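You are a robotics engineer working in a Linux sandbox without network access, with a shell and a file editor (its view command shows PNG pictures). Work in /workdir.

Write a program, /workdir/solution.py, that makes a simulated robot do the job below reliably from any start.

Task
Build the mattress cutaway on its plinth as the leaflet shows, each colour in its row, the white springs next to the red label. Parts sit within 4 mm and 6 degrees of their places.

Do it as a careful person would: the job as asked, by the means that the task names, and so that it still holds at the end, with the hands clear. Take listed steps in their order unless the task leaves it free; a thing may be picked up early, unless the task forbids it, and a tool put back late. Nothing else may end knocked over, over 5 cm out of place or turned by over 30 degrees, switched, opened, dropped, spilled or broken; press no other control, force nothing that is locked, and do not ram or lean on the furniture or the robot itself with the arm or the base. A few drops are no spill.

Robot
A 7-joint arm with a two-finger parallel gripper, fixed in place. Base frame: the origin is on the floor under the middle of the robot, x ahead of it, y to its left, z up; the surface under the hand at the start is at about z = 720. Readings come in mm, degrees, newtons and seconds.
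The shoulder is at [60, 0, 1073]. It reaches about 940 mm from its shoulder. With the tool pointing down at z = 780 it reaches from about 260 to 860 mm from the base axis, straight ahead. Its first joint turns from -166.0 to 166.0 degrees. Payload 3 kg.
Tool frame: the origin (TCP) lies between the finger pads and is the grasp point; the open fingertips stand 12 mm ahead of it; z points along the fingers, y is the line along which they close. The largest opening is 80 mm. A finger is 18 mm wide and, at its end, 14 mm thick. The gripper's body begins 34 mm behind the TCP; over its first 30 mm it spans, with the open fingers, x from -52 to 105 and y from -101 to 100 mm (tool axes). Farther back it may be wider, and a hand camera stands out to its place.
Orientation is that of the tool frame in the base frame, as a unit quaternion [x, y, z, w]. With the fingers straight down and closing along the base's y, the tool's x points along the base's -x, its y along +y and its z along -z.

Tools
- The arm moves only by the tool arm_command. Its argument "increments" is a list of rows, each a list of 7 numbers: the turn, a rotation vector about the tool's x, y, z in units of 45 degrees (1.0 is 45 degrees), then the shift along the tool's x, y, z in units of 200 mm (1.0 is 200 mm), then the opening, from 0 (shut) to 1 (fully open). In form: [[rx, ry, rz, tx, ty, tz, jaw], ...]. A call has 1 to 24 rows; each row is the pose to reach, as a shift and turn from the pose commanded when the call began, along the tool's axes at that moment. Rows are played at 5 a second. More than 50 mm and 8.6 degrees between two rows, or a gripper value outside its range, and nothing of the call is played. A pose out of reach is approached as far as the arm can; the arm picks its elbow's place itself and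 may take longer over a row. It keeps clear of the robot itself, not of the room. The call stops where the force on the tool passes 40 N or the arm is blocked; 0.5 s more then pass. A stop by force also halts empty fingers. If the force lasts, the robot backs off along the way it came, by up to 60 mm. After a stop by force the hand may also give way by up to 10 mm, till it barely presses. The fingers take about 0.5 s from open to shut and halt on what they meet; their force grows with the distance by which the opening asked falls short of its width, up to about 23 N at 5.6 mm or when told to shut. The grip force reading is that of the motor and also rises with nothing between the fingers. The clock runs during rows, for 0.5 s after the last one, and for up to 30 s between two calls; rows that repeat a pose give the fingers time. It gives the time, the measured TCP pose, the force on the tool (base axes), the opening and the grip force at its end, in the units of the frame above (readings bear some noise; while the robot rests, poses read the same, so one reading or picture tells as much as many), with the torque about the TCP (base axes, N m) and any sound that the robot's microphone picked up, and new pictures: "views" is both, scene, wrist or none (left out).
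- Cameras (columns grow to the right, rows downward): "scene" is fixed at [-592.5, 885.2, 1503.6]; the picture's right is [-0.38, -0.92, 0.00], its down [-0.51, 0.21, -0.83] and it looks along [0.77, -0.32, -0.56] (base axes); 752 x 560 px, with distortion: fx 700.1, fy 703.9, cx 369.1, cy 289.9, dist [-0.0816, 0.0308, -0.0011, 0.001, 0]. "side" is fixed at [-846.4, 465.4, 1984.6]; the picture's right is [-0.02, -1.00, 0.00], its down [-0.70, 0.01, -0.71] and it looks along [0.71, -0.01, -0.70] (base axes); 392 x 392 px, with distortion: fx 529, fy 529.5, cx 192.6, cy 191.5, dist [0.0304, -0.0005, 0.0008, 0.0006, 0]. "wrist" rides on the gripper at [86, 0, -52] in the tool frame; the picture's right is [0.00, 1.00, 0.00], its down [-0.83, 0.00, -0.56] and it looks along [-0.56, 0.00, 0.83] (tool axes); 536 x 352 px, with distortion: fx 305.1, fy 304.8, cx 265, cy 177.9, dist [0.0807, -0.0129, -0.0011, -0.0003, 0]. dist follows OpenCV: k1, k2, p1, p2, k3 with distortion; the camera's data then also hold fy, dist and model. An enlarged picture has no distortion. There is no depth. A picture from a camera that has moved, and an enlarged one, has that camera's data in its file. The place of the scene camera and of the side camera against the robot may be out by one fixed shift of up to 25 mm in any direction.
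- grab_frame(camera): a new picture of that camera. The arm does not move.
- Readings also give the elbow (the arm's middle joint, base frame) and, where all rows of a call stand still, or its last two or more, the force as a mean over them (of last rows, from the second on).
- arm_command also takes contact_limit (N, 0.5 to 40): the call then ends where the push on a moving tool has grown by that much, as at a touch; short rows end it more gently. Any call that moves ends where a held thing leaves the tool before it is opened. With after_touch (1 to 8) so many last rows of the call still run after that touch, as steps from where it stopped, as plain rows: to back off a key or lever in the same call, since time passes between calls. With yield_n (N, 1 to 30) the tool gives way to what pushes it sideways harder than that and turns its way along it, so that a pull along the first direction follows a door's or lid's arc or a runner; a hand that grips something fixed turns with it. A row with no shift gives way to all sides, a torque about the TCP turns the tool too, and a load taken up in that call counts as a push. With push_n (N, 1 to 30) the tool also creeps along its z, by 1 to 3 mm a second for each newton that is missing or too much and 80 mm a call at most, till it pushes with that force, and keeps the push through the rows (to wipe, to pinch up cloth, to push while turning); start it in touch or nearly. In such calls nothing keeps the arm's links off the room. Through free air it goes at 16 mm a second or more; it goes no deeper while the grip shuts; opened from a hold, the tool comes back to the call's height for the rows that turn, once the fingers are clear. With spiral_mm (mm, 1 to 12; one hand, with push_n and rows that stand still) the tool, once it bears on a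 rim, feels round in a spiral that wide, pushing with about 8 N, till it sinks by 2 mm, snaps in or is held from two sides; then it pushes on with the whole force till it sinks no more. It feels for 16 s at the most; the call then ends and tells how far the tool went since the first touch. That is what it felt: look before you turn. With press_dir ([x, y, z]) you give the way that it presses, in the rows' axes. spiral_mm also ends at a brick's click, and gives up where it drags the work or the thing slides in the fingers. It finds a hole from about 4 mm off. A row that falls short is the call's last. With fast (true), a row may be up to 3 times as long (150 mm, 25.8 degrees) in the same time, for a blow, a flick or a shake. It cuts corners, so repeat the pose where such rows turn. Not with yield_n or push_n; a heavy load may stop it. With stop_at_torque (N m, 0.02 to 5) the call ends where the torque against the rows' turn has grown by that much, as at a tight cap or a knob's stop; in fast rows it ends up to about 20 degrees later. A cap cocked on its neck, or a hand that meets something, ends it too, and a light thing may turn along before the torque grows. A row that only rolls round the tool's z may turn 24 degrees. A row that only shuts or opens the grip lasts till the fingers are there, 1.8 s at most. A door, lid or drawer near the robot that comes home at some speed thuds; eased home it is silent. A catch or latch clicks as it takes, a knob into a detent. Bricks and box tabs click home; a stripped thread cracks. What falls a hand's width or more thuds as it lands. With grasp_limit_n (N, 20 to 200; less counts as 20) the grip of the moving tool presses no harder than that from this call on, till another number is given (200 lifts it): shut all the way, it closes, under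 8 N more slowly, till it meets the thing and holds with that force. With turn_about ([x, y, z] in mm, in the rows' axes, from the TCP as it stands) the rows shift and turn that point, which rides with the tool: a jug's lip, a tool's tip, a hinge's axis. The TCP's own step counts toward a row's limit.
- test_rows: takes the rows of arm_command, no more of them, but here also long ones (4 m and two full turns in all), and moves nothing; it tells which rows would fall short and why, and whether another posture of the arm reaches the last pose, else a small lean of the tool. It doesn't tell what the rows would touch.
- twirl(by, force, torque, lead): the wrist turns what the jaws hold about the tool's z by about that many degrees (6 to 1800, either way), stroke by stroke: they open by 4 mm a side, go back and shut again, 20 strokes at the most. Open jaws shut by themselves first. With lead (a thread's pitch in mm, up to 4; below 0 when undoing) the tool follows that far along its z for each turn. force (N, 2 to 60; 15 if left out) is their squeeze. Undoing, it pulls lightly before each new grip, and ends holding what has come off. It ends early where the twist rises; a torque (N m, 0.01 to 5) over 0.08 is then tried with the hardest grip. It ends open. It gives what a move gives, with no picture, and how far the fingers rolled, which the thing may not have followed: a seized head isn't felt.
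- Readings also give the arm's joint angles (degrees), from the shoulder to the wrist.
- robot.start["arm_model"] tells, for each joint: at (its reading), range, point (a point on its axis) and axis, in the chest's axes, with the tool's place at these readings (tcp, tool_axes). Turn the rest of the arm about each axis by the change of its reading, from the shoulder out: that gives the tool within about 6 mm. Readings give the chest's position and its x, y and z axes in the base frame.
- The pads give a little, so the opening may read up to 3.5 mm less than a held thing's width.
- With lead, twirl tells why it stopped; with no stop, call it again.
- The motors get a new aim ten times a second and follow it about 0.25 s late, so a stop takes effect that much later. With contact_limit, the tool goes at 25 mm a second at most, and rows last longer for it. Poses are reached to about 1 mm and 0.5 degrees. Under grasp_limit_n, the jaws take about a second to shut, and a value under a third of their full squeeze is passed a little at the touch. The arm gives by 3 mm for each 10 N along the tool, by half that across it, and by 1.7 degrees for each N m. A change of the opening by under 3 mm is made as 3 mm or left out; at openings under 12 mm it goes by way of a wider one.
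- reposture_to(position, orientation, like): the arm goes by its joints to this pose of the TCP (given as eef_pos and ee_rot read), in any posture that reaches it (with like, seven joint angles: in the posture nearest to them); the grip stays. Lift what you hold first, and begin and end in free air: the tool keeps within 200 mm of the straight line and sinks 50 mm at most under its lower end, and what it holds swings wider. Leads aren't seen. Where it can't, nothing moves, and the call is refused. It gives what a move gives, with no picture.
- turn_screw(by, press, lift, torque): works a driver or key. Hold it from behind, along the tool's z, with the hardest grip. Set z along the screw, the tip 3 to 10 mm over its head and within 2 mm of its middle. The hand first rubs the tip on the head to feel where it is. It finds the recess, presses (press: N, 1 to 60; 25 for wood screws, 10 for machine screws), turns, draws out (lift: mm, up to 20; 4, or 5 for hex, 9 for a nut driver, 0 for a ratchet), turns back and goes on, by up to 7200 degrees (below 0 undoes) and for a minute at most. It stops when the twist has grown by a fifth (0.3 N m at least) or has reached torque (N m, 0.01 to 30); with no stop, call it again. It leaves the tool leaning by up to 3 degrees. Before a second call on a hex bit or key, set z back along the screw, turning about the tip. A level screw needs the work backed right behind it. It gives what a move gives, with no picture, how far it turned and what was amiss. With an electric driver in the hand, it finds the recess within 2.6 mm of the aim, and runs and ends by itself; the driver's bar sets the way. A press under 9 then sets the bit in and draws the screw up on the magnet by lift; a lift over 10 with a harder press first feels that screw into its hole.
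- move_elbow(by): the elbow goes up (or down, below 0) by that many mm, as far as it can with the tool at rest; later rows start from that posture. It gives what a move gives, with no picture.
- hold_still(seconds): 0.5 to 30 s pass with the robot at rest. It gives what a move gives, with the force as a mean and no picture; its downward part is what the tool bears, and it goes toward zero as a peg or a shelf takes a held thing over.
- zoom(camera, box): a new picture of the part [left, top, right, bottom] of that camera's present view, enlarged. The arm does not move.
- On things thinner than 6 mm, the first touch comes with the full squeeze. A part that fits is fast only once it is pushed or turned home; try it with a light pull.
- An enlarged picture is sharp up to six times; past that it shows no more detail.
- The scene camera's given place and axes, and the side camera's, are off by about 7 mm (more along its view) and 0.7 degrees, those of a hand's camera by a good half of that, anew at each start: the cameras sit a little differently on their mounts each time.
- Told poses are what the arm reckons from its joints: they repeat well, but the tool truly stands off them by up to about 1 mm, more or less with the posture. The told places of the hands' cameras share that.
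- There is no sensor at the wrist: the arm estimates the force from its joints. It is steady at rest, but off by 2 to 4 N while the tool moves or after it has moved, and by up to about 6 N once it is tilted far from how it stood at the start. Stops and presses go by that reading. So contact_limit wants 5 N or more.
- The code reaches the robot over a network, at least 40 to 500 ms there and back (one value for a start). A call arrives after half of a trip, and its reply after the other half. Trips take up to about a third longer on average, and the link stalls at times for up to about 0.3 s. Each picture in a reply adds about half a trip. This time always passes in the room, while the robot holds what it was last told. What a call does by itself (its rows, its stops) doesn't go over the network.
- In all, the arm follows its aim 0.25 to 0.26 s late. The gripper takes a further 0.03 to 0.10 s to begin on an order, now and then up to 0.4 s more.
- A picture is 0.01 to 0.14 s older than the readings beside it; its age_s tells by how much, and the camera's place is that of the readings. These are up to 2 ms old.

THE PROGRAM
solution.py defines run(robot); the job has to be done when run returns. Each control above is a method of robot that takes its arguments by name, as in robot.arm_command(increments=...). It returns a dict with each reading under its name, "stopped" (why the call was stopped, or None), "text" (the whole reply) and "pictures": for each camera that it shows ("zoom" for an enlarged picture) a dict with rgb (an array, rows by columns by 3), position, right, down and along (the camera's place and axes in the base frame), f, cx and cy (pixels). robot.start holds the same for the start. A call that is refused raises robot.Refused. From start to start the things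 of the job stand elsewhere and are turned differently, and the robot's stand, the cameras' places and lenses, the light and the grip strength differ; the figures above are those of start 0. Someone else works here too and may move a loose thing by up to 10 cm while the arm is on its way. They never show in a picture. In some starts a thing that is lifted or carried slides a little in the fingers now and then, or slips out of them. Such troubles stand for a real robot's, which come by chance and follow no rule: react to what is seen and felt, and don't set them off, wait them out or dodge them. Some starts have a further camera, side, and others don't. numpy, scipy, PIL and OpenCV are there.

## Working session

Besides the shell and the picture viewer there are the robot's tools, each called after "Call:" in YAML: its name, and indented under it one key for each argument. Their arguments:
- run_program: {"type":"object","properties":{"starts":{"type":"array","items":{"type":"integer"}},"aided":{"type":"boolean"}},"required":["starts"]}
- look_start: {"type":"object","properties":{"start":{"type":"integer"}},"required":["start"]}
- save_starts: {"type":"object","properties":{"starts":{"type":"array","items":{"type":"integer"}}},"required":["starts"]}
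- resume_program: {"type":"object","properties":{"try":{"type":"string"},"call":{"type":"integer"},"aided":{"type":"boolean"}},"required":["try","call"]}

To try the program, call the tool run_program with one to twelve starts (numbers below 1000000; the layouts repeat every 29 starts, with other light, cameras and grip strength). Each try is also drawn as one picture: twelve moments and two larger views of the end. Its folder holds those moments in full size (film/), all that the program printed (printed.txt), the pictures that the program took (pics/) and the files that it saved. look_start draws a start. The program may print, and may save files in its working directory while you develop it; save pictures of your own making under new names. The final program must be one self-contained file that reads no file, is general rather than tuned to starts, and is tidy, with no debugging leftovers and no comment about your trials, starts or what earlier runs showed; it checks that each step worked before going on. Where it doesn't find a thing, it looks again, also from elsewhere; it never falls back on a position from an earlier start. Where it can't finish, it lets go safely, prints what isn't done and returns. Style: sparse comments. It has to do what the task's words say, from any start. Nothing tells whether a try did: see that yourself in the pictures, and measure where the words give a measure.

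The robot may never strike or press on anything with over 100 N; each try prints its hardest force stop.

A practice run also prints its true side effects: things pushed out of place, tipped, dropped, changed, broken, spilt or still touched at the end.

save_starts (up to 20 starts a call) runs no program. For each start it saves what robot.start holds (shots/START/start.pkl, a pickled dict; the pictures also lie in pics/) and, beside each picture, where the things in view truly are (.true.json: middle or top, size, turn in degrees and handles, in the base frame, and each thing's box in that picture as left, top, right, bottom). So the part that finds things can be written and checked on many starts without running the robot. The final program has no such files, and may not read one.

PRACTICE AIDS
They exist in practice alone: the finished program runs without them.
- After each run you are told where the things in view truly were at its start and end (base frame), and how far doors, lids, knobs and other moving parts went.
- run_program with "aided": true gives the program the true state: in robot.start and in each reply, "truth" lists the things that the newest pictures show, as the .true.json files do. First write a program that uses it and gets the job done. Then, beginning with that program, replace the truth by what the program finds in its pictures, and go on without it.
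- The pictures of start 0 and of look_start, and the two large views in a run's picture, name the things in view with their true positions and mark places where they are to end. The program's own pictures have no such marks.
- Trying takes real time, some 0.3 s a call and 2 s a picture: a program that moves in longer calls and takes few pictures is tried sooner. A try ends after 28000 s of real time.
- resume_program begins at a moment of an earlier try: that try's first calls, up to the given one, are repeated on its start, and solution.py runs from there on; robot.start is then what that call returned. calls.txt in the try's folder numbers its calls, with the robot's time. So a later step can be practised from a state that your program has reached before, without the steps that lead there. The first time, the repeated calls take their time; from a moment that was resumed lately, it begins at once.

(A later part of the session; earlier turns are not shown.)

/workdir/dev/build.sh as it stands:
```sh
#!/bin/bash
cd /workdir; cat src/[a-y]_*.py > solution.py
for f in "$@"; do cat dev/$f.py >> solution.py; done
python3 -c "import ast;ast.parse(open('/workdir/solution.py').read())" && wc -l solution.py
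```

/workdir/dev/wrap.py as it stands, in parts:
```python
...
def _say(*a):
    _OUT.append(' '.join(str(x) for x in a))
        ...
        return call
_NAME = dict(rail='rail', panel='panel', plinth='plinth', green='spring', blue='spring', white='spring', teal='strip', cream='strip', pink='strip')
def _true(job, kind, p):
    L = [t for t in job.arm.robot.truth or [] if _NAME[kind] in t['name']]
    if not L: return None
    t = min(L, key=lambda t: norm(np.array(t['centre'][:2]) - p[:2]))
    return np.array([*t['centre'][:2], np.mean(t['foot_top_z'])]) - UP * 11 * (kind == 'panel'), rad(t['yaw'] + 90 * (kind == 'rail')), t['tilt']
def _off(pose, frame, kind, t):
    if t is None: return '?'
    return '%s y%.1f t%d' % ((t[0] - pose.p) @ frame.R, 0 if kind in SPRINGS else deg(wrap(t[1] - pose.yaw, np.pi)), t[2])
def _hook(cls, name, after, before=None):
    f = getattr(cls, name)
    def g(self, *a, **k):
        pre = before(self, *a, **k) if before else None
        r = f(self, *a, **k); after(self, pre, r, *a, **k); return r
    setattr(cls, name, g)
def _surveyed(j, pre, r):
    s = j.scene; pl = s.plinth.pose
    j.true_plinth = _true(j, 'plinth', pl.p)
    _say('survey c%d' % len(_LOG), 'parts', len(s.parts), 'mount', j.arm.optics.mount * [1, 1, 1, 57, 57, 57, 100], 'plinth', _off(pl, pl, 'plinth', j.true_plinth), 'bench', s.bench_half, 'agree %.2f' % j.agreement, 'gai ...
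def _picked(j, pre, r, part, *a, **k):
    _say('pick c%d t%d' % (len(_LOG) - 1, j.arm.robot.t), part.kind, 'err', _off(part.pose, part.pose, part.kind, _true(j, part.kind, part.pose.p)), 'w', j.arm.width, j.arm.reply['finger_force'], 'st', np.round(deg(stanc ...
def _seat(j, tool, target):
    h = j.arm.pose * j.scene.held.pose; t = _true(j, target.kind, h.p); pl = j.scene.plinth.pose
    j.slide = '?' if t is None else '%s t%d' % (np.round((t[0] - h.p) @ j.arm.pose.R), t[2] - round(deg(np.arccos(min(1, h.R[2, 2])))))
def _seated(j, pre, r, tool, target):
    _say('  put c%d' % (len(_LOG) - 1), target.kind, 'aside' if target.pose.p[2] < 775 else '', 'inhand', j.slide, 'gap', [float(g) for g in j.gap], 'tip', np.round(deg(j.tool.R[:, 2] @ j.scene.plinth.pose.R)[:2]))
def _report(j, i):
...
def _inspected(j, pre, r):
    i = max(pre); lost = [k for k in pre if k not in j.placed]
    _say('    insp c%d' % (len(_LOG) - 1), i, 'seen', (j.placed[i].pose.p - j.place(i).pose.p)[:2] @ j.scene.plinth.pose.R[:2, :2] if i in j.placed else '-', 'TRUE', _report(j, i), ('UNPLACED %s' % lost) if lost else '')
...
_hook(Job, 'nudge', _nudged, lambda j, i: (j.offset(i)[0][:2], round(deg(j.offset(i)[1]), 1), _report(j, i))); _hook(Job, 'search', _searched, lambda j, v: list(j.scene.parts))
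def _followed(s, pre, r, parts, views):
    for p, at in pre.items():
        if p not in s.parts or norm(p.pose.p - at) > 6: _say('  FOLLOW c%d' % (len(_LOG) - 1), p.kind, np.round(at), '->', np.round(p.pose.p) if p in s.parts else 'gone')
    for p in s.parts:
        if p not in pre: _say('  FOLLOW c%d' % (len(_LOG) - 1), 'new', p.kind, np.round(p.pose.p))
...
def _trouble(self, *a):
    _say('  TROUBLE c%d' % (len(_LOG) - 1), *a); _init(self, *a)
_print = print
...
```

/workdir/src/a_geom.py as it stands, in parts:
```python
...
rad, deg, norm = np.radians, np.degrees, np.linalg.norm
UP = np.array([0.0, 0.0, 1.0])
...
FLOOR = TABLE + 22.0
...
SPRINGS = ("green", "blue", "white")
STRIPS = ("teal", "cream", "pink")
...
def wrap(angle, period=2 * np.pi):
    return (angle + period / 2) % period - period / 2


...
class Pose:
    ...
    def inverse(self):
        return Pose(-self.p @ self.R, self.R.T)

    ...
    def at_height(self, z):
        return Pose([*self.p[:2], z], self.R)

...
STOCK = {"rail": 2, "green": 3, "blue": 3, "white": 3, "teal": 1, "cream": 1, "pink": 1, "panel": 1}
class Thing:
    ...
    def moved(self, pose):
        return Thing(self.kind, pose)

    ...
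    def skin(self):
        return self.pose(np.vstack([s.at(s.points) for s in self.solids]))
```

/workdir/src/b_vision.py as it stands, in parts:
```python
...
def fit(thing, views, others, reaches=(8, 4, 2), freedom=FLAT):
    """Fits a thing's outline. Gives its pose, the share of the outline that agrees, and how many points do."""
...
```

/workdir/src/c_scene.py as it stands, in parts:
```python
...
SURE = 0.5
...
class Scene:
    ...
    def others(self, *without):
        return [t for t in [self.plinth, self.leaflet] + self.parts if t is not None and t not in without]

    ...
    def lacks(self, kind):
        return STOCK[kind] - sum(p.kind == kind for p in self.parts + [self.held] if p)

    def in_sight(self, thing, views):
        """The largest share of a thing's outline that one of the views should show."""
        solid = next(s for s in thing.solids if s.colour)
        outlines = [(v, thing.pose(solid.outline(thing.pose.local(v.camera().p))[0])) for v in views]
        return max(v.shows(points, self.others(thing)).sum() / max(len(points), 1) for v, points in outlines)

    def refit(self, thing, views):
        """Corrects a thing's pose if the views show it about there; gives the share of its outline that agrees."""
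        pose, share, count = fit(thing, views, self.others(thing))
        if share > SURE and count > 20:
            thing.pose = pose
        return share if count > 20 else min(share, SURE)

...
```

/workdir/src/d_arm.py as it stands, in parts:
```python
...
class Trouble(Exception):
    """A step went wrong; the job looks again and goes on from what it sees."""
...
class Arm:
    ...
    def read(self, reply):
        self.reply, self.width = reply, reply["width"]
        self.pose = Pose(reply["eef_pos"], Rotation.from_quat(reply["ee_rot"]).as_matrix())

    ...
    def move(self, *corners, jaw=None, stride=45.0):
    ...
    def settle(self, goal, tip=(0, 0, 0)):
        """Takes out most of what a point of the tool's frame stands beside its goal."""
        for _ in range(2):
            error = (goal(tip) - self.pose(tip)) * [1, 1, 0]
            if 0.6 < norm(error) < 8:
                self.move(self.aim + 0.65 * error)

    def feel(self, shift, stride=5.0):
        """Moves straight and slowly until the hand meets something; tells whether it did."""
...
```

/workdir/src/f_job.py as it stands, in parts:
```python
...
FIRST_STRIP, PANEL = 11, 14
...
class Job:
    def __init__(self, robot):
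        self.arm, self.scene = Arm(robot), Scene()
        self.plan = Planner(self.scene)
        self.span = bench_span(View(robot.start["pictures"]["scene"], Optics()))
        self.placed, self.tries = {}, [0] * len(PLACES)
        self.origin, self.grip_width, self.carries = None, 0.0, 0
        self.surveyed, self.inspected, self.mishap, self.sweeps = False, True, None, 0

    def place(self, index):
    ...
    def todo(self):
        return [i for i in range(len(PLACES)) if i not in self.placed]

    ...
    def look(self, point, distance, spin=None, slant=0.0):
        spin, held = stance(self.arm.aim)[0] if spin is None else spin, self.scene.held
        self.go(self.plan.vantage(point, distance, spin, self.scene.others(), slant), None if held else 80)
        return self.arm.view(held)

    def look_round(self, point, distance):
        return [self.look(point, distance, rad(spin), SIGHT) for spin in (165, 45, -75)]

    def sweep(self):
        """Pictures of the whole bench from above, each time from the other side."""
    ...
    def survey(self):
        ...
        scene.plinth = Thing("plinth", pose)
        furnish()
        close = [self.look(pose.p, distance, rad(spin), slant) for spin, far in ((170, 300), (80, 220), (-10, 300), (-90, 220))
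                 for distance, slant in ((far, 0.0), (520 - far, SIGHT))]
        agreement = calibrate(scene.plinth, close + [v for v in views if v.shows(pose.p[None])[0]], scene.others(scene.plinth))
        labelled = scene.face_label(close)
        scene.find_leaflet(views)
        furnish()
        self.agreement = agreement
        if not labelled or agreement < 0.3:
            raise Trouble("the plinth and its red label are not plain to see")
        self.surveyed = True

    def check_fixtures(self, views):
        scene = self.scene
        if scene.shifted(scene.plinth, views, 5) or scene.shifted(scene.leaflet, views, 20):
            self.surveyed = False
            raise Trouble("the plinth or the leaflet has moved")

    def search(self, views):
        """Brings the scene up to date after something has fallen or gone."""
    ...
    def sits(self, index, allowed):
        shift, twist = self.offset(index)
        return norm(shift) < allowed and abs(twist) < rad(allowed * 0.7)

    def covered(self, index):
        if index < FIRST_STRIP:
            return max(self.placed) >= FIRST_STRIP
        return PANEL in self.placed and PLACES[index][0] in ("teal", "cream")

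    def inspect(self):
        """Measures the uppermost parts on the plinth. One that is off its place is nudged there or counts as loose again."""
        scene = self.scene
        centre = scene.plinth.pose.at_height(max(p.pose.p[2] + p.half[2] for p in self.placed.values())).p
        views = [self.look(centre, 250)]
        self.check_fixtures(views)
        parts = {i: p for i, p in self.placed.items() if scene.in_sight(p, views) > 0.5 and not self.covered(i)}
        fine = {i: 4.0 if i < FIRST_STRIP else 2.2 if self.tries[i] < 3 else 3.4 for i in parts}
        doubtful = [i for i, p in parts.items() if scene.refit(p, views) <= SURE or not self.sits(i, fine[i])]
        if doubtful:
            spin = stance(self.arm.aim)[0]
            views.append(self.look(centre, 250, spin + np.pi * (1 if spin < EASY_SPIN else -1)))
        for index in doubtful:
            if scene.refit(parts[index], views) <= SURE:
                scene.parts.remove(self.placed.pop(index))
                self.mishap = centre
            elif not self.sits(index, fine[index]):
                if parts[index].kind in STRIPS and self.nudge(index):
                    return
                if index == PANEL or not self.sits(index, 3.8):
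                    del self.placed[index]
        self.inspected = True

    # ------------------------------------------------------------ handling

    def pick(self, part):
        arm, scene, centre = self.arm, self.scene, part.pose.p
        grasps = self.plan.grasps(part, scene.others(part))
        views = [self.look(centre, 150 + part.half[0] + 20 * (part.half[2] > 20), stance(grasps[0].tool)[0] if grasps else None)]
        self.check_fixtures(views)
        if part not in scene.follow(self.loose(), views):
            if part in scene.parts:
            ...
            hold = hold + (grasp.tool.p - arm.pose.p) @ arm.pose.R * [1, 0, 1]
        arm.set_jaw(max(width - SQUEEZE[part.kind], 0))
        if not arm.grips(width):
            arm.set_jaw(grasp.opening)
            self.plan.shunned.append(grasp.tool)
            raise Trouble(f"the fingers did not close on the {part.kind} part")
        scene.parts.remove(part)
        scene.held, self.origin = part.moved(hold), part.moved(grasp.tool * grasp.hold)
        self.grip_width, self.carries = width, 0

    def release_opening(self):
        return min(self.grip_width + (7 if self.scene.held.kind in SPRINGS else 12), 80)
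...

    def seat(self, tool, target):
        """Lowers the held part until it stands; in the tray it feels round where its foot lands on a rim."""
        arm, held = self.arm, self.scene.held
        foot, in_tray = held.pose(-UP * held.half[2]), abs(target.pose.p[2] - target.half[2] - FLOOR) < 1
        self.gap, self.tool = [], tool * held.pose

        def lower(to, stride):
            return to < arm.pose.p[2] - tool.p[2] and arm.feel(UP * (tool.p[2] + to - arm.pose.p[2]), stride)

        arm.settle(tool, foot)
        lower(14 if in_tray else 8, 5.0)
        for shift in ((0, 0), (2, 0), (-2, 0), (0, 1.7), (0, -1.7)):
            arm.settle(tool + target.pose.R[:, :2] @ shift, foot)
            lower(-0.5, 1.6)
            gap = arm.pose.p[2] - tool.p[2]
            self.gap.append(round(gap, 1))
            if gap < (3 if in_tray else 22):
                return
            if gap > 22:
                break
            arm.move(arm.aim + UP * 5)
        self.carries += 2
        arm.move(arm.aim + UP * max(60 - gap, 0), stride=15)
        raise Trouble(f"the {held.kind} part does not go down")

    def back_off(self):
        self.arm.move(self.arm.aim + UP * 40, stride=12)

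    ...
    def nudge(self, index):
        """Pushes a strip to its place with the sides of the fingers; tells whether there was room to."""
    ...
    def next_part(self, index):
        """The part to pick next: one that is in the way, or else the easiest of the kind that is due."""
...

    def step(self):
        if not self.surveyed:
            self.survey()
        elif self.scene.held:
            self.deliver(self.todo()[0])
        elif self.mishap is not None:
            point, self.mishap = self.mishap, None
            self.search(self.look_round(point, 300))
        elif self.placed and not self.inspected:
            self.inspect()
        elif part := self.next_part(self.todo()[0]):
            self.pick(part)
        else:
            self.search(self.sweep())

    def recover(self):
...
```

```bash
cd /workdir && cp -r src dev/src_v16 && python3 - <<'EOF'
import re
p='src/f_job.py'; s=open(p).read()
def rep(a,b):
    global s
    assert s.count(a)==1,(s.count(a),a)
    s=s.replace(a,b)
rep("""        self.surveyed, self.inspected, self.mishap, self.sweeps = False, True, None, 0
""","""        self.surveyed, self.inspected, self.jolted = False, True, False
        self.mishap, self.sweeps, self.searches = None, 0, 0
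""")
rep("""        self.agreement = agreement
        if not labelled or agreement < 0.3:""","""        if not labelled or agreement < 0.2:""")
a=s.index("    def inspect(self):"); b=s.index("    # ------------------------------------------------------------ handling")
s=s[:a]+'''    def track_plinth(self, views):
        plinth, before = self.scene.plinth, self.scene.plinth.pose
        pose, share, _ = fit(plinth, views, self.scene.others(plinth), (6, 3, 2))
        if share > SURE and norm(plinth.moved(pose).skin() - plinth.skin(), axis=1).max() > 1.2:
            plinth.pose = pose
            for part in self.placed.values():
                part.pose = pose * before.inverse() * part.pose

    def inspect(self):
        """Measures the uppermost parts on the plinth. One that is off its place is nudged there or counts as loose again."""
        scene, plinth = self.scene, self.scene.plinth
        centre = plinth.pose.at_height(max([FLOOR] + [p.pose.p[2] + p.half[2] for p in self.placed.values()])).p
        views = [self.look(centre, 250)]
        self.check_fixtures(views)
        parts = {i: p for i, p in self.placed.items() if scene.in_sight(p, views) > 0.5 and not self.covered(i)}
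        fine = {i: 4.0 if i < FIRST_STRIP else 2.2 if self.tries[i] < 3 else 3.4 for i in parts}
        plain = all([scene.refit(p, views) > SURE and self.sits(i, fine[i]) for i, p in parts.items()])
        if not plain or self.jolted or len(self.placed) >= FIRST_STRIP:
            views += self.look_round((centre + plinth.pose.p) / 2, 310)
            self.check_fixtures(views)
            self.track_plinth(views)
            self.jolted = False
            for index, part in parts.items():
                if scene.refit(part, views) <= SURE:
                    scene.parts.remove(self.placed.pop(index))
                    self.mishap = centre
                elif not self.sits(index, fine[index]):
                    if part.kind in STRIPS and self.nudge(index):
                        return
                    if index == PANEL or not self.sits(index, 3.8):
                        del self.placed[index]
        self.inspected = True

'''+s[b:]
rep("""            self.mishap = centre
            raise Trouble(f"the {part.kind} part is no longer where it was")
        grasps = self.plan.grasps(part, scene.others(part), -6)
        if not grasps:
            self.mishap = centre
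            raise""","""            self.mishap = centre if scene.lacks(part.kind) else None
            raise Trouble(f"the {part.kind} part is no longer where it was")
        self.mishap = centre
        grasps = self.plan.grasps(part, scene.others(part), -6)
        if not grasps:
            raise""")
rep("""        self.grip_width, self.carries = width, 0

    def release""","""        self.grip_width, self.carries, self.mishap = width, 0, None

    def release""")
a=s.index("    def seat(self"); b=s.index("    def back_off")
s=s[:a]+'''    def lower(self, tool, careful):
        """Lowers the held part toward a tool pose, the last stretch slowly; gives how far above it the hand stopped."""
        arm, held = self.arm, self.scene.held
        for height, stride in ((careful, 5.0), (-0.5, 1.6)):
            arm.settle(tool, held.pose(-UP * held.half[2]))
            drop = arm.pose.p[2] - tool.p[2] - height
            if drop > 1 and arm.feel(-UP * drop, stride):
                break
        return arm.pose.p[2] - tool.p[2]

    def seat(self, tool, target):
        """Stands the held part. An early stop in the tray is a rim under its foot, unless it comes on all sides alike."""
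        arm, in_tray, gaps = self.arm, abs(target.pose.p[2] - target.half[2] - FLOOR) < 1, {}
        for shift in ((0, 0), (2, 0), (-2, 0), (0, 1.7), (0, -1.7)):
            gaps[shift] = self.lower(tool + target.pose.R[:, :2] @ shift, 16 if in_tray else 9)
            if gaps[shift] < (3 if in_tray else 12):
                return
            self.jolted, self.inspected = True, False
            arm.move(arm.aim + UP * 14, stride=10)
            if not in_tray or gaps[shift] > 25:
                break
        else:
            best = min(gaps, key=lambda s: gaps[s] + 0.75 * norm(s))
            if gaps[best] < 12 and (target.kind in SPRINGS or max(gaps.values()) > gaps[best] + 3):
                if self.lower(tool + target.pose.R[:, :2] @ best, 16) < gaps[best] + 2:
                    return
        self.carries += 2
        arm.move(arm.aim.at_height(max(arm.aim.p[2], tool.p[2] + 60)), stride=15)
        raise Trouble(f"the {target.kind} part does not go down")

'''+s[b:]
rep("""        elif self.placed and not self.inspected:
            self.inspect()
        elif part := self.next_part(self.todo()[0]):
            self.pick(part)
        else:
            self.search(self.sweep())
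""","""        elif not self.inspected:
            self.inspect()
        elif (complete or self.searches >= 2) and (part := self.next_part(self.todo()[0])):
            self.pick(part)
        else:
            self.searches += 1
            self.search(self.sweep())
""")
rep("""    def step(self):
""","""    def step(self):
        complete = not any(self.scene.lacks(kind) for kind in STOCK)
        if complete:
            self.searches = 0
""")
open(p,'w').write(s)

p='dev/wrap.py'; s=open(p).read()
rep("'agree %.2f' % j.agreement","'agree %.2f' % _AG[0]")
rep("_NAME = dict(","""_AG, _GAPS = [0], []
_cal = calibrate
def calibrate(*a):
    _AG[0] = _cal(*a); return _AG[0]
_NAME = dict(""")
rep("""[float(g) for g in j.gap], 'tip', np.round(deg(j.tool.R[:, 2] @ j.scene.plinth.pose.R)[:2]))""","""_GAPS, 'tip', np.round(deg((tool * j.scene.held.pose).R[:, 2] @ j.scene.plinth.pose.R)[:2]))""")
rep("""def _seat(j, tool, target):
""","""def _seat(j, tool, target):
    _GAPS.clear()
""")
rep("""    i = max(pre); lost""","""    if not pre: return
    i = max(pre); lost""")
rep("""def _followed(""","""_hook(Job, 'lower', lambda j, pre, r, *a: _GAPS.append(float(round(r, 1))))
def _tracked(j, pre, r, views):
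    pl = j.scene.plinth; pose, share, n = fit(pl, views, j.scene.others(pl), (6, 3, 2)); t = _true(j, 'plinth', pl.pose.p)
    _say('    plinth c%d' % (len(_LOG) - 1), 'fit-old', (pose.p - pre.p)[:2], 'y%.2f' % deg(pose.yaw - pre.yaw), 'share %.2f n %d' % (share, n), 'MOVED' * (pl.pose is not pre), 'true-model', _off(pl.pose, pl.pose, 'plinth', t))
_hook(Job, 'track_plinth', _tracked, lambda j, v: j.scene.plinth.pose)
def _followed(""")
rep("""    _say('  TROUBLE c%d' % (len(_LOG) - 1), *a); _init""","""    _say('  TROUBLE c%d' % (len(_LOG) - 1), *a, _GAPS if 'go down' in a[0] else ''); _init""")
open(p,'w').write(s)
EOF
dev/build.sh wrap
```

```text
1428 solution.py
```

Call:
run_program:
  starts: [120,121,122,123,124,125,126,127,128,129,130,131]
  aided: true

```text
start 120: the program ran to its end; ended at 853 s after 375 calls; force stops 0; side effects: none; picture: runs/018_start120/film.png
truly, at the start (base frame, mm): sample plinth middle [393.0, 412.0, 736.0], turned 131.0 degrees; pocket spring middle [146.0, 568.0, 762.0], turned -81.0 degrees; pocket spring middle [-17.0, 557.0, 762.0], turned 9.0 degrees; pocket spring middle [274.0, 570.0, 762.0], turned 47.0 degrees; pocket spring middle [135.0, 385.0, 762.0], turned 180.0 degrees; pocket spring middle [229.0, 766.0, 762.0], turned 175.0 degrees; pocket spring middle [187.0, 473.0, 762.0], turned 171.0 degrees; pocket spring middle [229.0, 637.0, 762.0], turned -115.0 degrees; pocket spring middle [83.0, 463.0, 762.0], turned 71.0 degrees; pocket spring middle [88.0, 625.0, 762.0], turned -29.0 degrees; foam edge rail middle [625.0, -26.0, 762.0], turned 66.0 degrees; foam edge rail middle [720.0, 135.0, 762.0], turned -43.0 degrees; foam strip middle [509.0, 162.0, 731.0], turned -45.0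 degrees; foam strip middle [785.0, 119.0, 731.0], turned -136.0 degrees; foam strip middle [409.0, 96.0, 731.0], turned -42.0 degrees; quilted top panel middle [653.0, 280.0, 738.0], turned -7.0 degrees
truly, at the end (base frame, mm): sample plinth middle [393.0, 412.0, 736.0], turned 131.0 degrees; pocket spring middle [316.0, 419.0, 784.0], turned -115.0 degrees; pocket spring middle [387.0, 336.0, 784.0], turned 61.0 degrees; pocket spring middle [352.0, 378.0, 784.0], turned -46.0 degrees; foam edge rail middle [331.0, 486.0, 784.0], turned 131.0 degrees; foam edge rail middle [456.0, 341.0, 784.0], turned -49.0 degrees; foam strip middle [434.0, 448.0, 838.0], turned -49.0 degrees; foam strip middle [392.0, 414.0, 838.0], turned -49.0 degrees; foam strip middle [353.0, 378.0, 838.0], turned -49.0 degrees; quilted top panel middle [373.0, 395.0, 867.0], turned 131.0 degrees; mattress cutaway leaflet middle [505.0, 618.0, 853.0], turned -45.0 degrees
The cutaway is built.
calls 376 robot s 852 cpu 54

start 121: the program ran to its end; ended at 685 s after 291 calls; force stops 0; side effects: none; picture: runs/018_start121/film.png
truly, at the start (base frame, mm): sample plinth middle [490.0, 299.0, 736.0], turned -156.0 degrees; pocket spring middle [249.0, 503.0, 762.0], turned -81.0 degrees; pocket spring middle [141.0, 525.0, 762.0], turned 66.0 degrees; pocket spring middle [453.0, 510.0, 762.0], turned -141.0 degrees; pocket spring middle [257.0, 325.0, 762.0], turned 136.0 degrees; pocket spring middle [291.0, 669.0, 762.0], turned -8.0 degrees; pocket spring middle [298.0, 416.0, 762.0], turned -21.0 degrees; pocket spring middle [345.0, 575.0, 762.0], turned -157.0 degrees; pocket spring middle [199.0, 433.0, 762.0], turned 107.0 degrees; pocket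 spring middle [201.0, 596.0, 762.0], turned -68.0 degrees; foam edge rail middle [763.0, -84.0, 762.0], turned -81.0 degrees; foam edge rail middle [914.0, 97.0, 762.0], turned -54.0 degrees; foam strip middle [643.0, 65.0, 731.0], turned -66.0 degrees; foam strip middle [739.0, 136.0, 731.0], turned -41.0 degrees; foam strip middle [564.0, -11.0, 731.0], turned -47.0 degrees; quilted top panel middle [875.0, 239.0, 738.0], turned -145.0 degrees
truly, at the end (base frame, mm): sample plinth middle [490.0, 299.0, 736.0], turned -156.0 degrees; pocket spring middle [463.0, 228.0, 784.0], turned 124.0 degrees; pocket spring middle [512.0, 250.0, 784.0], turned 8.0 degrees; pocket spring middle [562.0, 272.0, 784.0], turned -146.0 degrees; foam edge rail middle [578.0, 339.0, 784.0], turned 24.0 degrees; foam edge rail middle [403.0, 260.0, 784.0], turned 24.0 degrees; foam strip middle [468.0, 349.0, 838.0], turned -156.0 degrees; foam strip middle [490.0, 301.0, 838.0], turned -156.0 degrees; foam strip middle [512.0, 251.0, 838.0], turned -156.0 degrees; quilted top panel middle [501.0, 276.0, 867.0], turned -156.0 degrees; mattress cutaway leaflet middle [662.0, 532.0, 853.0], turned -46.0 degrees
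The cutaway is built.
calls 292 robot s 684 cpu 50

start 122: the program ran to its end; ended at 934 s after 378 calls; force stops 0; side effects: none; picture: runs/018_start122/film.png
truly, at the start (base frame, mm): sample plinth middle [333.0, 369.0, 736.0], turned -138.0 degrees; pocket spring middle [112.0, 640.0, 762.0], turned -38.0 degrees; pocket spring middle [44.0, 605.0, 762.0], turned 34.0 degrees; pocket spring middle [277.0, 551.0, 762.0], turned -83.0 degrees; pocket spring middle [92.0, 501.0, 762.0], turned 2.0 degrees; pocket spring middle [168.0, 839.0, 762.0], turned -97.0 degrees; pocket spring middle [178.0, 577.0, 762.0], turned 34.0 degrees; pocket spring middle [160.0, 707.0, 762.0], turned -103.0 degrees; pocket spring middle [-15.0, 553.0, 762.0], turned 153.0 degrees; pocket spring middle [95.0, 778.0, 762.0], turned 152.0 degrees; foam edge rail middle [605.0, 48.0, 762.0], turned 121.0 degrees; foam edge rail middle [734.0, 146.0, 762.0], turned -166.0 degrees; foam strip middle [507.0, 184.0, 731.0], turned -45.0 degrees; foam strip middle [587.0, 298.0, 731.0], turned -73.0 degrees; foam strip middle [445.0, 117.0, 731.0], turned -48.0 degrees; quilted top panel middle [686.0, 440.0, 738.0], turned -54.0 degrees
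truly, at the end (base frame, mm): sample plinth middle [333.0, 369.0, 736.0], turned -138.0 degrees; pocket spring middle [295.0, 408.0, 784.0], turned 9.0 degrees; pocket spring middle [257.0, 370.0, 784.0], turned -35.0 degrees; pocket spring middle [337.0, 444.0, 784.0], turned -11.0 degrees; pocket spring middle [294.0, 334.0, 784.0], turned -62.0 degrees; pocket spring middle [333.0, 370.0, 784.0], turned -87.0 degrees; pocket spring middle [373.0, 405.0, 784.0], turned -78.0 degrees; pocket spring middle [410.0, 366.0, 784.0], turned -159.0 degrees; pocket spring middle [329.0, 293.0, 784.0], turned 44.0 degrees; pocket spring middle [369.0, 329.0, 784.0], turned 92.0 degrees; foam edge rail middle [403.0, 434.0, 784.0], turned -137.0 degrees; foam edge rail middle [261.0, 305.0, 784.0], turned -138.0 degrees; foam strip middle [507.0, 184.0, 731.0], turned -45.0 degrees; foam strip middle [587.0, 298.0, 731.0], turned -73.0 degrees; foam strip middle [445.0, 117.0, 731.0], turned -48.0 degrees; quilted top panel middle [686.0, 440.0, 738.0], turned -54.0 degrees
Not done: white, teal, cream, pink, panel.
calls 379 robot s 932 cpu 74

start 123: the program ran to its end; ended at 743 s after 295 calls; force stops 0; side effects: none; picture: runs/018_start123/film.png
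truly, at the start (base frame, mm): sample plinth middle [351.0, 413.0, 736.0], turned -46.0 degrees; pocket spring middle [144.0, 597.0, 762.0], turned -62.0 degrees; pocket spring middle [-13.0, 584.0, 762.0], turned 167.0 degrees; pocket spring middle [259.0, 633.0, 762.0], turned 5.0 degrees; pocket spring middle [131.0, 423.0, 762.0], turned 38.0 degrees; pocket spring middle [147.0, 775.0, 762.0], turned -176.0 degrees; pocket spring middle [188.0, 491.0, 762.0], turned -140.0 degrees; pocket spring middle [184.0, 678.0, 762.0], turned 33.0 degrees; pocket spring middle [74.0, 531.0, 762.0], turned -153.0 degrees; pocket spring middle [14.0, 674.0, 762.0], turned 137.0 degrees; foam edge rail middle [603.0, 33.0, 762.0], turned -69.0 degrees; foam edge rail middle [807.0, 206.0, 762.0], turned 1.0 degrees; foam strip middle [498.0, 202.0, 731.0], turned -45.0 degrees; foam strip middle [567.0, 263.0, 731.0], turned -33.0 degrees; foam strip middle [449.0, 123.0, 731.0], turned -39.0 degrees; quilted top panel middle [653.0, 345.0, 738.0], turned -44.0 degrees
truly, at the end (base frame, mm): sample plinth middle [351.0, 413.0, 736.0], turned -46.0 degrees; pocket spring middle [350.0, 338.0, 784.0], turned -20.0 degrees; pocket spring middle [274.0, 416.0, 784.0], turned 122.0 degrees; pocket spring middle [311.0, 374.0, 784.0], turned 67.0 degrees; foam edge rail middle [284.0, 483.0, 784.0], turned -46.0 degrees; foam edge rail middle [418.0, 344.0, 784.0], turned -46.0 degrees; foam strip middle [311.0, 376.0, 838.0], turned -46.0 degrees; foam strip middle [351.0, 411.0, 838.0], turned -46.0 degrees; foam strip middle [390.0, 450.0, 838.0], turned -46.0 degrees; quilted top panel middle [370.0, 432.0, 867.0], turned -46.0 degrees; mattress cutaway leaflet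 middle [479.0, 665.0, 853.0], turned -50.0 degrees
The cutaway is built.
calls 296 robot s 740 cpu 48

start 124: the program ran to its end; ended at 708 s after 300 calls; force stops 0; side effects: none; picture: runs/018_start124/film.png
truly, at the start (base frame, mm): sample plinth middle [422.0, 375.0, 736.0], turned -135.0 degrees; pocket spring middle [214.0, 586.0, 762.0], turned -53.0 degrees; pocket spring middle [71.0, 582.0, 762.0], turned -155.0 degrees; pocket spring middle [366.0, 574.0, 762.0], turned 128.0 degrees; pocket spring middle [209.0, 434.0, 762.0], turned 158.0 degrees; pocket spring middle [149.0, 739.0, 762.0], turned -145.0 degrees; pocket spring middle [307.0, 613.0, 762.0], turned -132.0 degrees; pocket spring middle [234.0, 711.0, 762.0], turned -173.0 degrees; pocket spring middle [279.0, 503.0, 762.0], turned -139.0 degrees; pocket spring middle [88.0, 677.0, 762.0], turned -161.0 degrees; foam edge rail middle [667.0, 64.0, 762.0], turned 156.0 degrees; foam edge rail middle [810.0, 132.0, 762.0], turned -167.0 degrees; foam strip middle [570.0, 208.0, 731.0], turned -48.0 degrees; foam strip middle [658.0, 290.0, 731.0], turned -61.0 degrees; foam strip middle [507.0, 141.0, 731.0], turned -40.0 degrees; quilted top panel middle [788.0, 421.0, 738.0], turned 121.0 degrees
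truly, at the end (base frame, mm): sample plinth middle [422.0, 375.0, 736.0], turned -135.0 degrees; pocket spring middle [423.0, 451.0, 784.0], turned 12.0 degrees; pocket spring middle [346.0, 374.0, 784.0], turned 151.0 degrees; pocket spring middle [384.0, 413.0, 784.0], turned 123.0 degrees; pocket spring middle [423.0, 376.0, 784.0], turned -156.0 degrees; foam edge rail middle [490.0, 444.0, 784.0], turned -135.0 degrees; foam edge rail middle [355.0, 307.0, 784.0], turned -135.0 degrees; foam strip middle [384.0, 414.0, 838.0], turned -134.0 degrees; foam strip middle [423.0, 375.0, 838.0], turned -134.0 degrees; foam strip middle [461.0, 338.0, 838.0], turned -134.0 degrees; quilted top panel middle [442.0, 356.0, 867.0], turned -135.0 degrees
The cutaway is built.
calls 301 robot s 707 cpu 46

start 125: the program ran to its end; ended at 709 s after 343 calls; force stops 0; side effects: none; picture: runs/018_start125/film.png
truly, at the start (base frame, mm): sample plinth middle [491.0, 172.0, 736.0], turned 178.0 degrees; pocket spring middle [517.0, 547.0, 762.0], turned -87.0 degrees; pocket spring middle [372.0, 625.0, 762.0], turned 136.0 degrees; pocket spring middle [595.0, 417.0, 762.0], turned 106.0 degrees; pocket spring middle [399.0, 369.0, 762.0], turned -99.0 degrees; pocket spring middle [618.0, 611.0, 762.0], turned 84.0 degrees; pocket spring middle [515.0, 407.0, 762.0], turned -86.0 degrees; pocket spring middle [587.0, 494.0, 762.0], turned 109.0 degrees; pocket spring middle [388.0, 515.0, 762.0], turned 40.0 degrees; pocket spring middle [471.0, 668.0, 762.0], turned 67.0 degrees; foam edge rail middle [423.0, -237.0, 762.0], turned -97.0 degrees; foam edge rail middle [682.0, -183.0, 762.0], turned -110.0 degrees; foam strip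 middle [445.0, -59.0, 731.0], turned -90.0 degrees; foam strip middle [535.0, -68.0, 731.0], turned -101.0 degrees; foam strip middle [354.0, -58.0, 731.0], turned 98.0 degrees; quilted top panel middle [747.0, -42.0, 738.0], turned 8.0 degrees
truly, at the end (base frame, mm): sample plinth middle [491.0, 172.0, 736.0], turned 178.0 degrees; pocket spring middle [493.0, 226.0, 784.0], turned -41.0 degrees; pocket spring middle [547.0, 224.0, 784.0], turned 165.0 degrees; pocket spring middle [440.0, 227.0, 784.0], turned 62.0 degrees; pocket spring middle [545.0, 170.0, 784.0], turned -41.0 degrees; pocket spring middle [493.0, 170.0, 784.0], turned 167.0 degrees; pocket spring middle [437.0, 175.0, 784.0], turned -131.0 degrees; pocket spring middle [545.0, 116.0, 784.0], turned 39.0 degrees; pocket spring middle [437.0, 119.0, 784.0], turned -50.0 degrees; pocket spring middle [489.0, 118.0, 784.0], turned 2.0 degrees; foam edge rail middle [587.0, 168.0, 784.0], turned -2.0 degrees; foam edge rail middle [396.0, 175.0, 784.0], turned -2.0 degrees; foam strip middle [445.0, -59.0, 731.0], turned -90.0 degrees; foam strip middle [535.0, -68.0, 731.0], turned -101.0 degrees; foam strip middle [354.0, -58.0, 731.0], turned 98.0 degrees; quilted top panel middle [747.0, -42.0, 738.0], turned 8.0 degrees
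Not done: teal, cream, pink, panel.
calls 344 robot s 708 cpu 58

start 126: the program ran to its end; ended at 700 s after 297 calls; force stops 0; side effects: none; picture: runs/018_start126/film.png
truly, at the start (base frame, mm): sample plinth middle [394.0, 388.0, 736.0], turned 52.0 degrees; pocket spring middle [107.0, 597.0, 762.0], turned -29.0 degrees; pocket spring middle [-21.0, 585.0, 762.0], turned -104.0 degrees; pocket spring middle [327.0, 571.0, 762.0], turned 102.0 degrees; pocket spring middle [142.0, 470.0, 762.0], turned -153.0 degrees; pocket spring middle [122.0, 759.0, 762.0], turned 119.0 degrees; pocket spring middle [214.0, 529.0, 762.0], turned -60.0 degrees; pocket spring middle [291.0, 739.0, 762.0], turned -105.0 degrees; pocket spring middle [55.0, 515.0, 762.0], turned -77.0 degrees; pocket spring middle [189.0, 654.0, 762.0], turned -111.0 degrees; foam edge rail middle [599.0, 22.0, 762.0], turned 139.0 degrees; foam edge rail middle [798.0, 158.0, 762.0], turned -74.0 degrees; foam strip middle [528.0, 161.0, 731.0], turned -44.0 degrees; foam strip middle [618.0, 229.0, 731.0], turned -33.0 degrees; foam strip middle [455.0, 103.0, 731.0], turned -48.0 degrees; quilted top panel middle [749.0, 368.0, 738.0], turned 29.0 degrees
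truly, at the end (base frame, mm): sample plinth middle [394.0, 389.0, 736.0], turned 52.0 degrees; pocket spring middle [469.0, 399.0, 784.0], turned -63.0 degrees; pocket spring middle [402.0, 312.0, 784.0], turned 127.0 degrees; pocket spring middle [437.0, 356.0, 784.0], turned 105.0 degrees; pocket spring middle [351.0, 421.0, 784.0], turned -167.0 degrees; pocket spring middle [318.0, 379.0, 784.0], turned -143.0 degrees; pocket spring middle [385.0, 464.0, 784.0], turned -167.0 degrees; foam edge rail middle [334.0, 313.0, 784.0], turned -128.0 degrees; foam edge rail middle [452.0, 465.0, 784.0], turned 53.0 degrees; foam strip middle [436.0, 355.0, 838.0], turned -127.0 degrees; foam strip middle [394.0, 387.0, 838.0], turned -127.0 degrees; foam strip middle [351.0, 422.0, 838.0], turned -127.0 degrees; quilted top panel middle [373.0, 404.0, 867.0], turned 52.0 degrees; mattress cutaway leaflet middle [562.0, 626.0, 853.0], turned -43.0 degrees
The cutaway is built.
calls 298 robot s 699 cpu 45

start 127: the program ran to its end; ended at 705 s after 297 calls; force stops 0; side effects: none; picture: runs/018_start127/film.png
truly, at the start (base frame, mm): sample plinth middle [439.0, 419.0, 736.0], turned -133.0 degrees; pocket spring middle [183.0, 628.0, 762.0], turned -132.0 degrees; pocket spring middle [4.0, 581.0, 762.0], turned -168.0 degrees; pocket spring middle [307.0, 608.0, 762.0], turned 32.0 degrees; pocket spring middle [213.0, 442.0, 762.0], turned 150.0 degrees; pocket spring middle [164.0, 792.0, 762.0], turned -20.0 degrees; pocket spring middle [259.0, 539.0, 762.0], turned -126.0 degrees; pocket spring middle [267.0, 708.0, 762.0], turned 7.0 degrees; pocket spring middle [127.0, 533.0, 762.0], turned 45.0 degrees; pocket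 spring middle [81.0, 651.0, 762.0], turned -19.0 degrees; foam edge rail middle [670.0, 28.0, 762.0], turned -54.0 degrees; foam edge rail middle [863.0, 201.0, 762.0], turned -31.0 degrees; foam strip middle [557.0, 198.0, 731.0], turned -41.0 degrees; foam strip middle [666.0, 237.0, 731.0], turned -32.0 degrees; foam strip middle [485.0, 140.0, 731.0], turned -48.0 degrees; quilted top panel middle [809.0, 369.0, 738.0], turned -159.0 degrees
truly, at the end (base frame, mm): sample plinth middle [439.0, 419.0, 736.0], turned -133.0 degrees; pocket spring middle [477.0, 382.0, 784.0], turned -38.0 degrees; pocket spring middle [516.0, 422.0, 784.0], turned -19.0 degrees; pocket spring middle [442.0, 343.0, 784.0], turned -93.0 degrees; foam edge rail middle [504.0, 489.0, 784.0], turned 47.0 degrees; foam edge rail middle [372.0, 349.0, 784.0], turned 47.0 degrees; foam strip middle [399.0, 457.0, 838.0], turned -133.0 degrees; foam strip middle [438.0, 419.0, 838.0], turned -133.0 degrees; foam strip middle [478.0, 383.0, 838.0], turned -133.0 degrees; quilted top panel middle [458.0, 401.0, 867.0], turned -133.0 degrees; mattress cutaway leaflet middle [588.0, 661.0, 853.0], turned -49.0 degrees
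The cutaway is built.
calls 298 robot s 704 cpu 46

start 128: the program ran to its end; ended at 743 s after 306 calls; force stops 0; side effects: none; picture: runs/018_start128/film.png
truly, at the start (base frame, mm): sample plinth middle [402.0, 415.0, 736.0], turned 41.0 degrees; pocket spring middle [160.0, 624.0, 762.0], turned 148.0 degrees; pocket spring middle [6.0, 599.0, 762.0], turned -113.0 degrees; pocket spring middle [318.0, 631.0, 762.0], turned -155.0 degrees; pocket spring middle [151.0, 419.0, 762.0], turned 76.0 degrees; pocket spring middle [191.0, 694.0, 762.0], turned -144.0 degrees; pocket spring middle [238.0, 582.0, 762.0], turned -47.0 degrees; pocket spring middle [231.0, 761.0, 762.0], turned -92.0 degrees; pocket spring middle [207.0, 508.0, 762.0], turned 92.0 degrees; pocket spring middle [55.0, 523.0, 762.0], turned 112.0 degrees; foam edge rail middle [643.0, 63.0, 762.0], turned -39.0 degrees; foam edge rail middle [797.0, 209.0, 762.0], turned 140.0 degrees; foam strip middle [535.0, 173.0, 731.0], turned -42.0 degrees; foam strip middle [591.0, 225.0, 731.0], turned -45.0 degrees; foam strip middle [464.0, 118.0, 731.0], turned -43.0 degrees; quilted top panel middle [668.0, 302.0, 738.0], turned -45.0 degrees
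truly, at the end (base frame, mm): sample plinth middle [402.0, 415.0, 736.0], turned 41.0 degrees; pocket spring middle [478.0, 411.0, 784.0], turned 106.0 degrees; pocket spring middle [396.0, 338.0, 784.0], turned -71.0 degrees; pocket spring middle [437.0, 375.0, 784.0], turned 170.0 degrees; foam edge rail middle [329.0, 352.0, 784.0], turned 41.0 degrees; foam edge rail middle [475.0, 478.0, 784.0], turned -139.0 degrees; foam strip middle [436.0, 374.0, 838.0], turned -139.0 degrees; foam strip middle [401.0, 415.0, 838.0], turned -139.0 degrees; foam strip middle [367.0, 456.0, 838.0], turned -139.0 degrees; quilted top panel middle [384.0, 435.0, 867.0], turned -139.0 degrees; mattress cutaway leaflet middle [542.0, 648.0, 853.0], turned -45.0 degrees
The cutaway is built.
calls 307 robot s 741 cpu 48

start 129: the program ran to its end; ended at 717 s after 306 calls; force stops 0; side effects: none; picture: runs/018_start129/film.png
truly, at the start (base frame, mm): sample plinth middle [422.0, 319.0, 736.0], turned 33.0 degrees; pocket spring middle [162.0, 489.0, 762.0], turned 125.0 degrees; pocket spring middle [36.0, 505.0, 762.0], turned 95.0 degrees; pocket spring middle [345.0, 508.0, 762.0], turned 55.0 degrees; pocket spring middle [192.0, 376.0, 762.0], turned 179.0 degrees; pocket spring middle [268.0, 711.0, 762.0], turned 64.0 degrees; pocket spring middle [268.0, 434.0, 762.0], turned -133.0 degrees; pocket spring middle [271.0, 575.0, 762.0], turned 43.0 degrees; pocket spring middle [115.0, 434.0, 762.0], turned 37.0 degrees; pocket spring middle [138.0, 590.0, 762.0], turned 74.0 degrees; foam edge rail middle [813.0, 25.0, 762.0], turned -40.0 degrees; foam edge rail middle [746.0, 55.0, 762.0], turned -52.0 degrees; foam strip middle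 [569.0, 61.0, 731.0], turned -45.0 degrees; foam strip middle [626.0, 162.0, 731.0], turned -39.0 degrees; foam strip middle [525.0, 4.0, 731.0], turned -46.0 degrees; quilted top panel middle [769.0, 270.0, 738.0], turned 66.0 degrees
truly, at the end (base frame, mm): sample plinth middle [422.0, 319.0, 736.0], turned 33.0 degrees; pocket spring middle [498.0, 305.0, 784.0], turned 77.0 degrees; pocket spring middle [407.0, 243.0, 784.0], turned -51.0 degrees; pocket spring middle [453.0, 274.0, 784.0], turned 18.0 degrees; pocket spring middle [470.0, 350.0, 784.0], turned -1.0 degrees; pocket spring middle [423.0, 320.0, 784.0], turned -147.0 degrees; foam edge rail middle [342.0, 266.0, 784.0], turned 34.0 degrees; foam edge rail middle [503.0, 371.0, 784.0], turned 33.0 degrees; foam strip middle [454.0, 274.0, 838.0], turned -147.0 degrees; foam strip middle [424.0, 318.0, 838.0], turned -146.0 degrees; foam strip middle [394.0, 363.0, 838.0], turned -147.0 degrees; quilted top panel middle [408.0, 341.0, 867.0], turned 33.0 degrees; mattress cutaway leaflet middle [529.0, 587.0, 853.0], turned -47.0 degrees
The cutaway is built.
calls 307 robot s 716 cpu 47

start 130: the program ran to its end; ended at 755 s after 316 calls; force stops 0; side effects: none; picture: runs/018_start130/film.png
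truly, at the start (base frame, mm): sample plinth middle [470.0, 409.0, 736.0], turned 130.0 degrees; pocket spring middle [245.0, 653.0, 762.0], turned -25.0 degrees; pocket spring middle [46.0, 602.0, 762.0], turned 148.0 degrees; pocket spring middle [402.0, 620.0, 762.0], turned 62.0 degrees; pocket spring middle [238.0, 449.0, 762.0], turned -118.0 degrees; pocket spring middle [289.0, 787.0, 762.0], turned 24.0 degrees; pocket spring middle [340.0, 559.0, 762.0], turned 99.0 degrees; pocket spring middle [336.0, 686.0, 762.0], turned -11.0 degrees; pocket spring middle [205.0, 539.0, 762.0], turned 52.0 degrees; pocket spring middle [172.0, 701.0, 762.0], turned -116.0 degrees; foam edge rail middle [716.0, 54.0, 762.0], turned -44.0 degrees; foam edge rail middle [862.0, 135.0, 762.0], turned 84.0 degrees; foam strip middle [610.0, 145.0, 731.0], turned -49.0 degrees; foam strip middle [679.0, 239.0, 731.0], turned -36.0 degrees; foam strip middle [530.0, 100.0, 731.0], turned -49.0 degrees; quilted top panel middle [761.0, 322.0, 738.0], turned -47.0 degrees
truly, at the end (base frame, mm): sample plinth middle [469.0, 409.0, 736.0], turned 130.0 degrees; pocket spring middle [428.0, 374.0, 784.0], turned 2.0 degrees; pocket spring middle [394.0, 415.0, 784.0], turned 54.0 degrees; pocket spring middle [463.0, 334.0, 784.0], turned -119.0 degrees; foam edge rail middle [532.0, 336.0, 784.0], turned -49.0 degrees; foam edge rail middle [407.0, 482.0, 784.0], turned 130.0 degrees; foam strip middle [511.0, 444.0, 838.0], turned -49.0 degrees; foam strip middle [470.0, 410.0, 838.0], turned -49.0 degrees; foam strip middle [430.0, 374.0, 838.0], turned -50.0 degrees; quilted top panel middle [449.0, 392.0, 867.0], turned -50.0 degrees; mattress cutaway leaflet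 middle [591.0, 660.0, 853.0], turned -42.0 degrees
The cutaway is built.
calls 317 robot s 754 cpu 47

start 131: the program ran to its end; ended at 753 s after 326 calls; force stops 0; side effects: none; picture: runs/018_start131/film.png
truly, at the start (base frame, mm): sample plinth middle [397.0, 408.0, 736.0], turned -52.0 degrees; pocket spring middle [236.0, 642.0, 762.0], turned 25.0 degrees; pocket spring middle [17.0, 628.0, 762.0], turned 11.0 degrees; pocket spring middle [344.0, 615.0, 762.0], turned 10.0 degrees; pocket spring middle [166.0, 495.0, 762.0], turned 91.0 degrees; pocket spring middle [313.0, 696.0, 762.0], turned -133.0 degrees; pocket spring middle [264.0, 551.0, 762.0], turned 108.0 degrees; pocket spring middle [177.0, 754.0, 762.0], turned 23.0 degrees; pocket spring middle [111.0, 560.0, 762.0], turned 69.0 degrees; pocket spring middle [88.0, 699.0, 762.0], turned 105.0 degrees; foam edge rail middle [673.0, 63.0, 762.0], turned -53.0 degrees; foam edge rail middle [871.0, 188.0, 762.0], turned 56.0 degrees; foam strip middle [562.0, 205.0, 731.0], turned -44.0 degrees; foam strip middle [660.0, 260.0, 731.0], turned -55.0 degrees; foam strip middle [516.0, 134.0, 731.0], turned -43.0 degrees; quilted top panel middle [746.0, 374.0, 738.0], turned -49.0 degrees
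truly, at the end (base frame, mm): sample plinth middle [397.0, 408.0, 736.0], turned -52.0 degrees; pocket spring middle [388.0, 331.0, 784.0], turned 69.0 degrees; pocket spring middle [321.0, 418.0, 784.0], turned -42.0 degrees; pocket spring middle [354.0, 374.0, 784.0], turned -41.0 degrees; pocket spring middle [440.0, 442.0, 784.0], turned -6.0 degrees; pocket spring middle [473.0, 400.0, 784.0], turned 61.0 degrees; pocket spring middle [405.0, 484.0, 784.0], turned 91.0 degrees; foam edge rail middle [338.0, 484.0, 784.0], turned -52.0 degrees; foam edge rail middle [457.0, 333.0, 784.0], turned -52.0 degrees; foam strip middle [356.0, 374.0, 838.0], turned -52.0 degrees; foam strip middle [398.0, 407.0, 838.0], turned -52.0 degrees; foam strip middle [440.0, 443.0, 838.0], turned -52.0 degrees; quilted top panel middle [420.0, 425.0, 867.0], turned -52.0 degrees; mattress cutaway leaflet middle [557.0, 675.0, 853.0], turned -44.0 degrees
The cutaway is built.
calls 327 robot s 752 cpu 50
```

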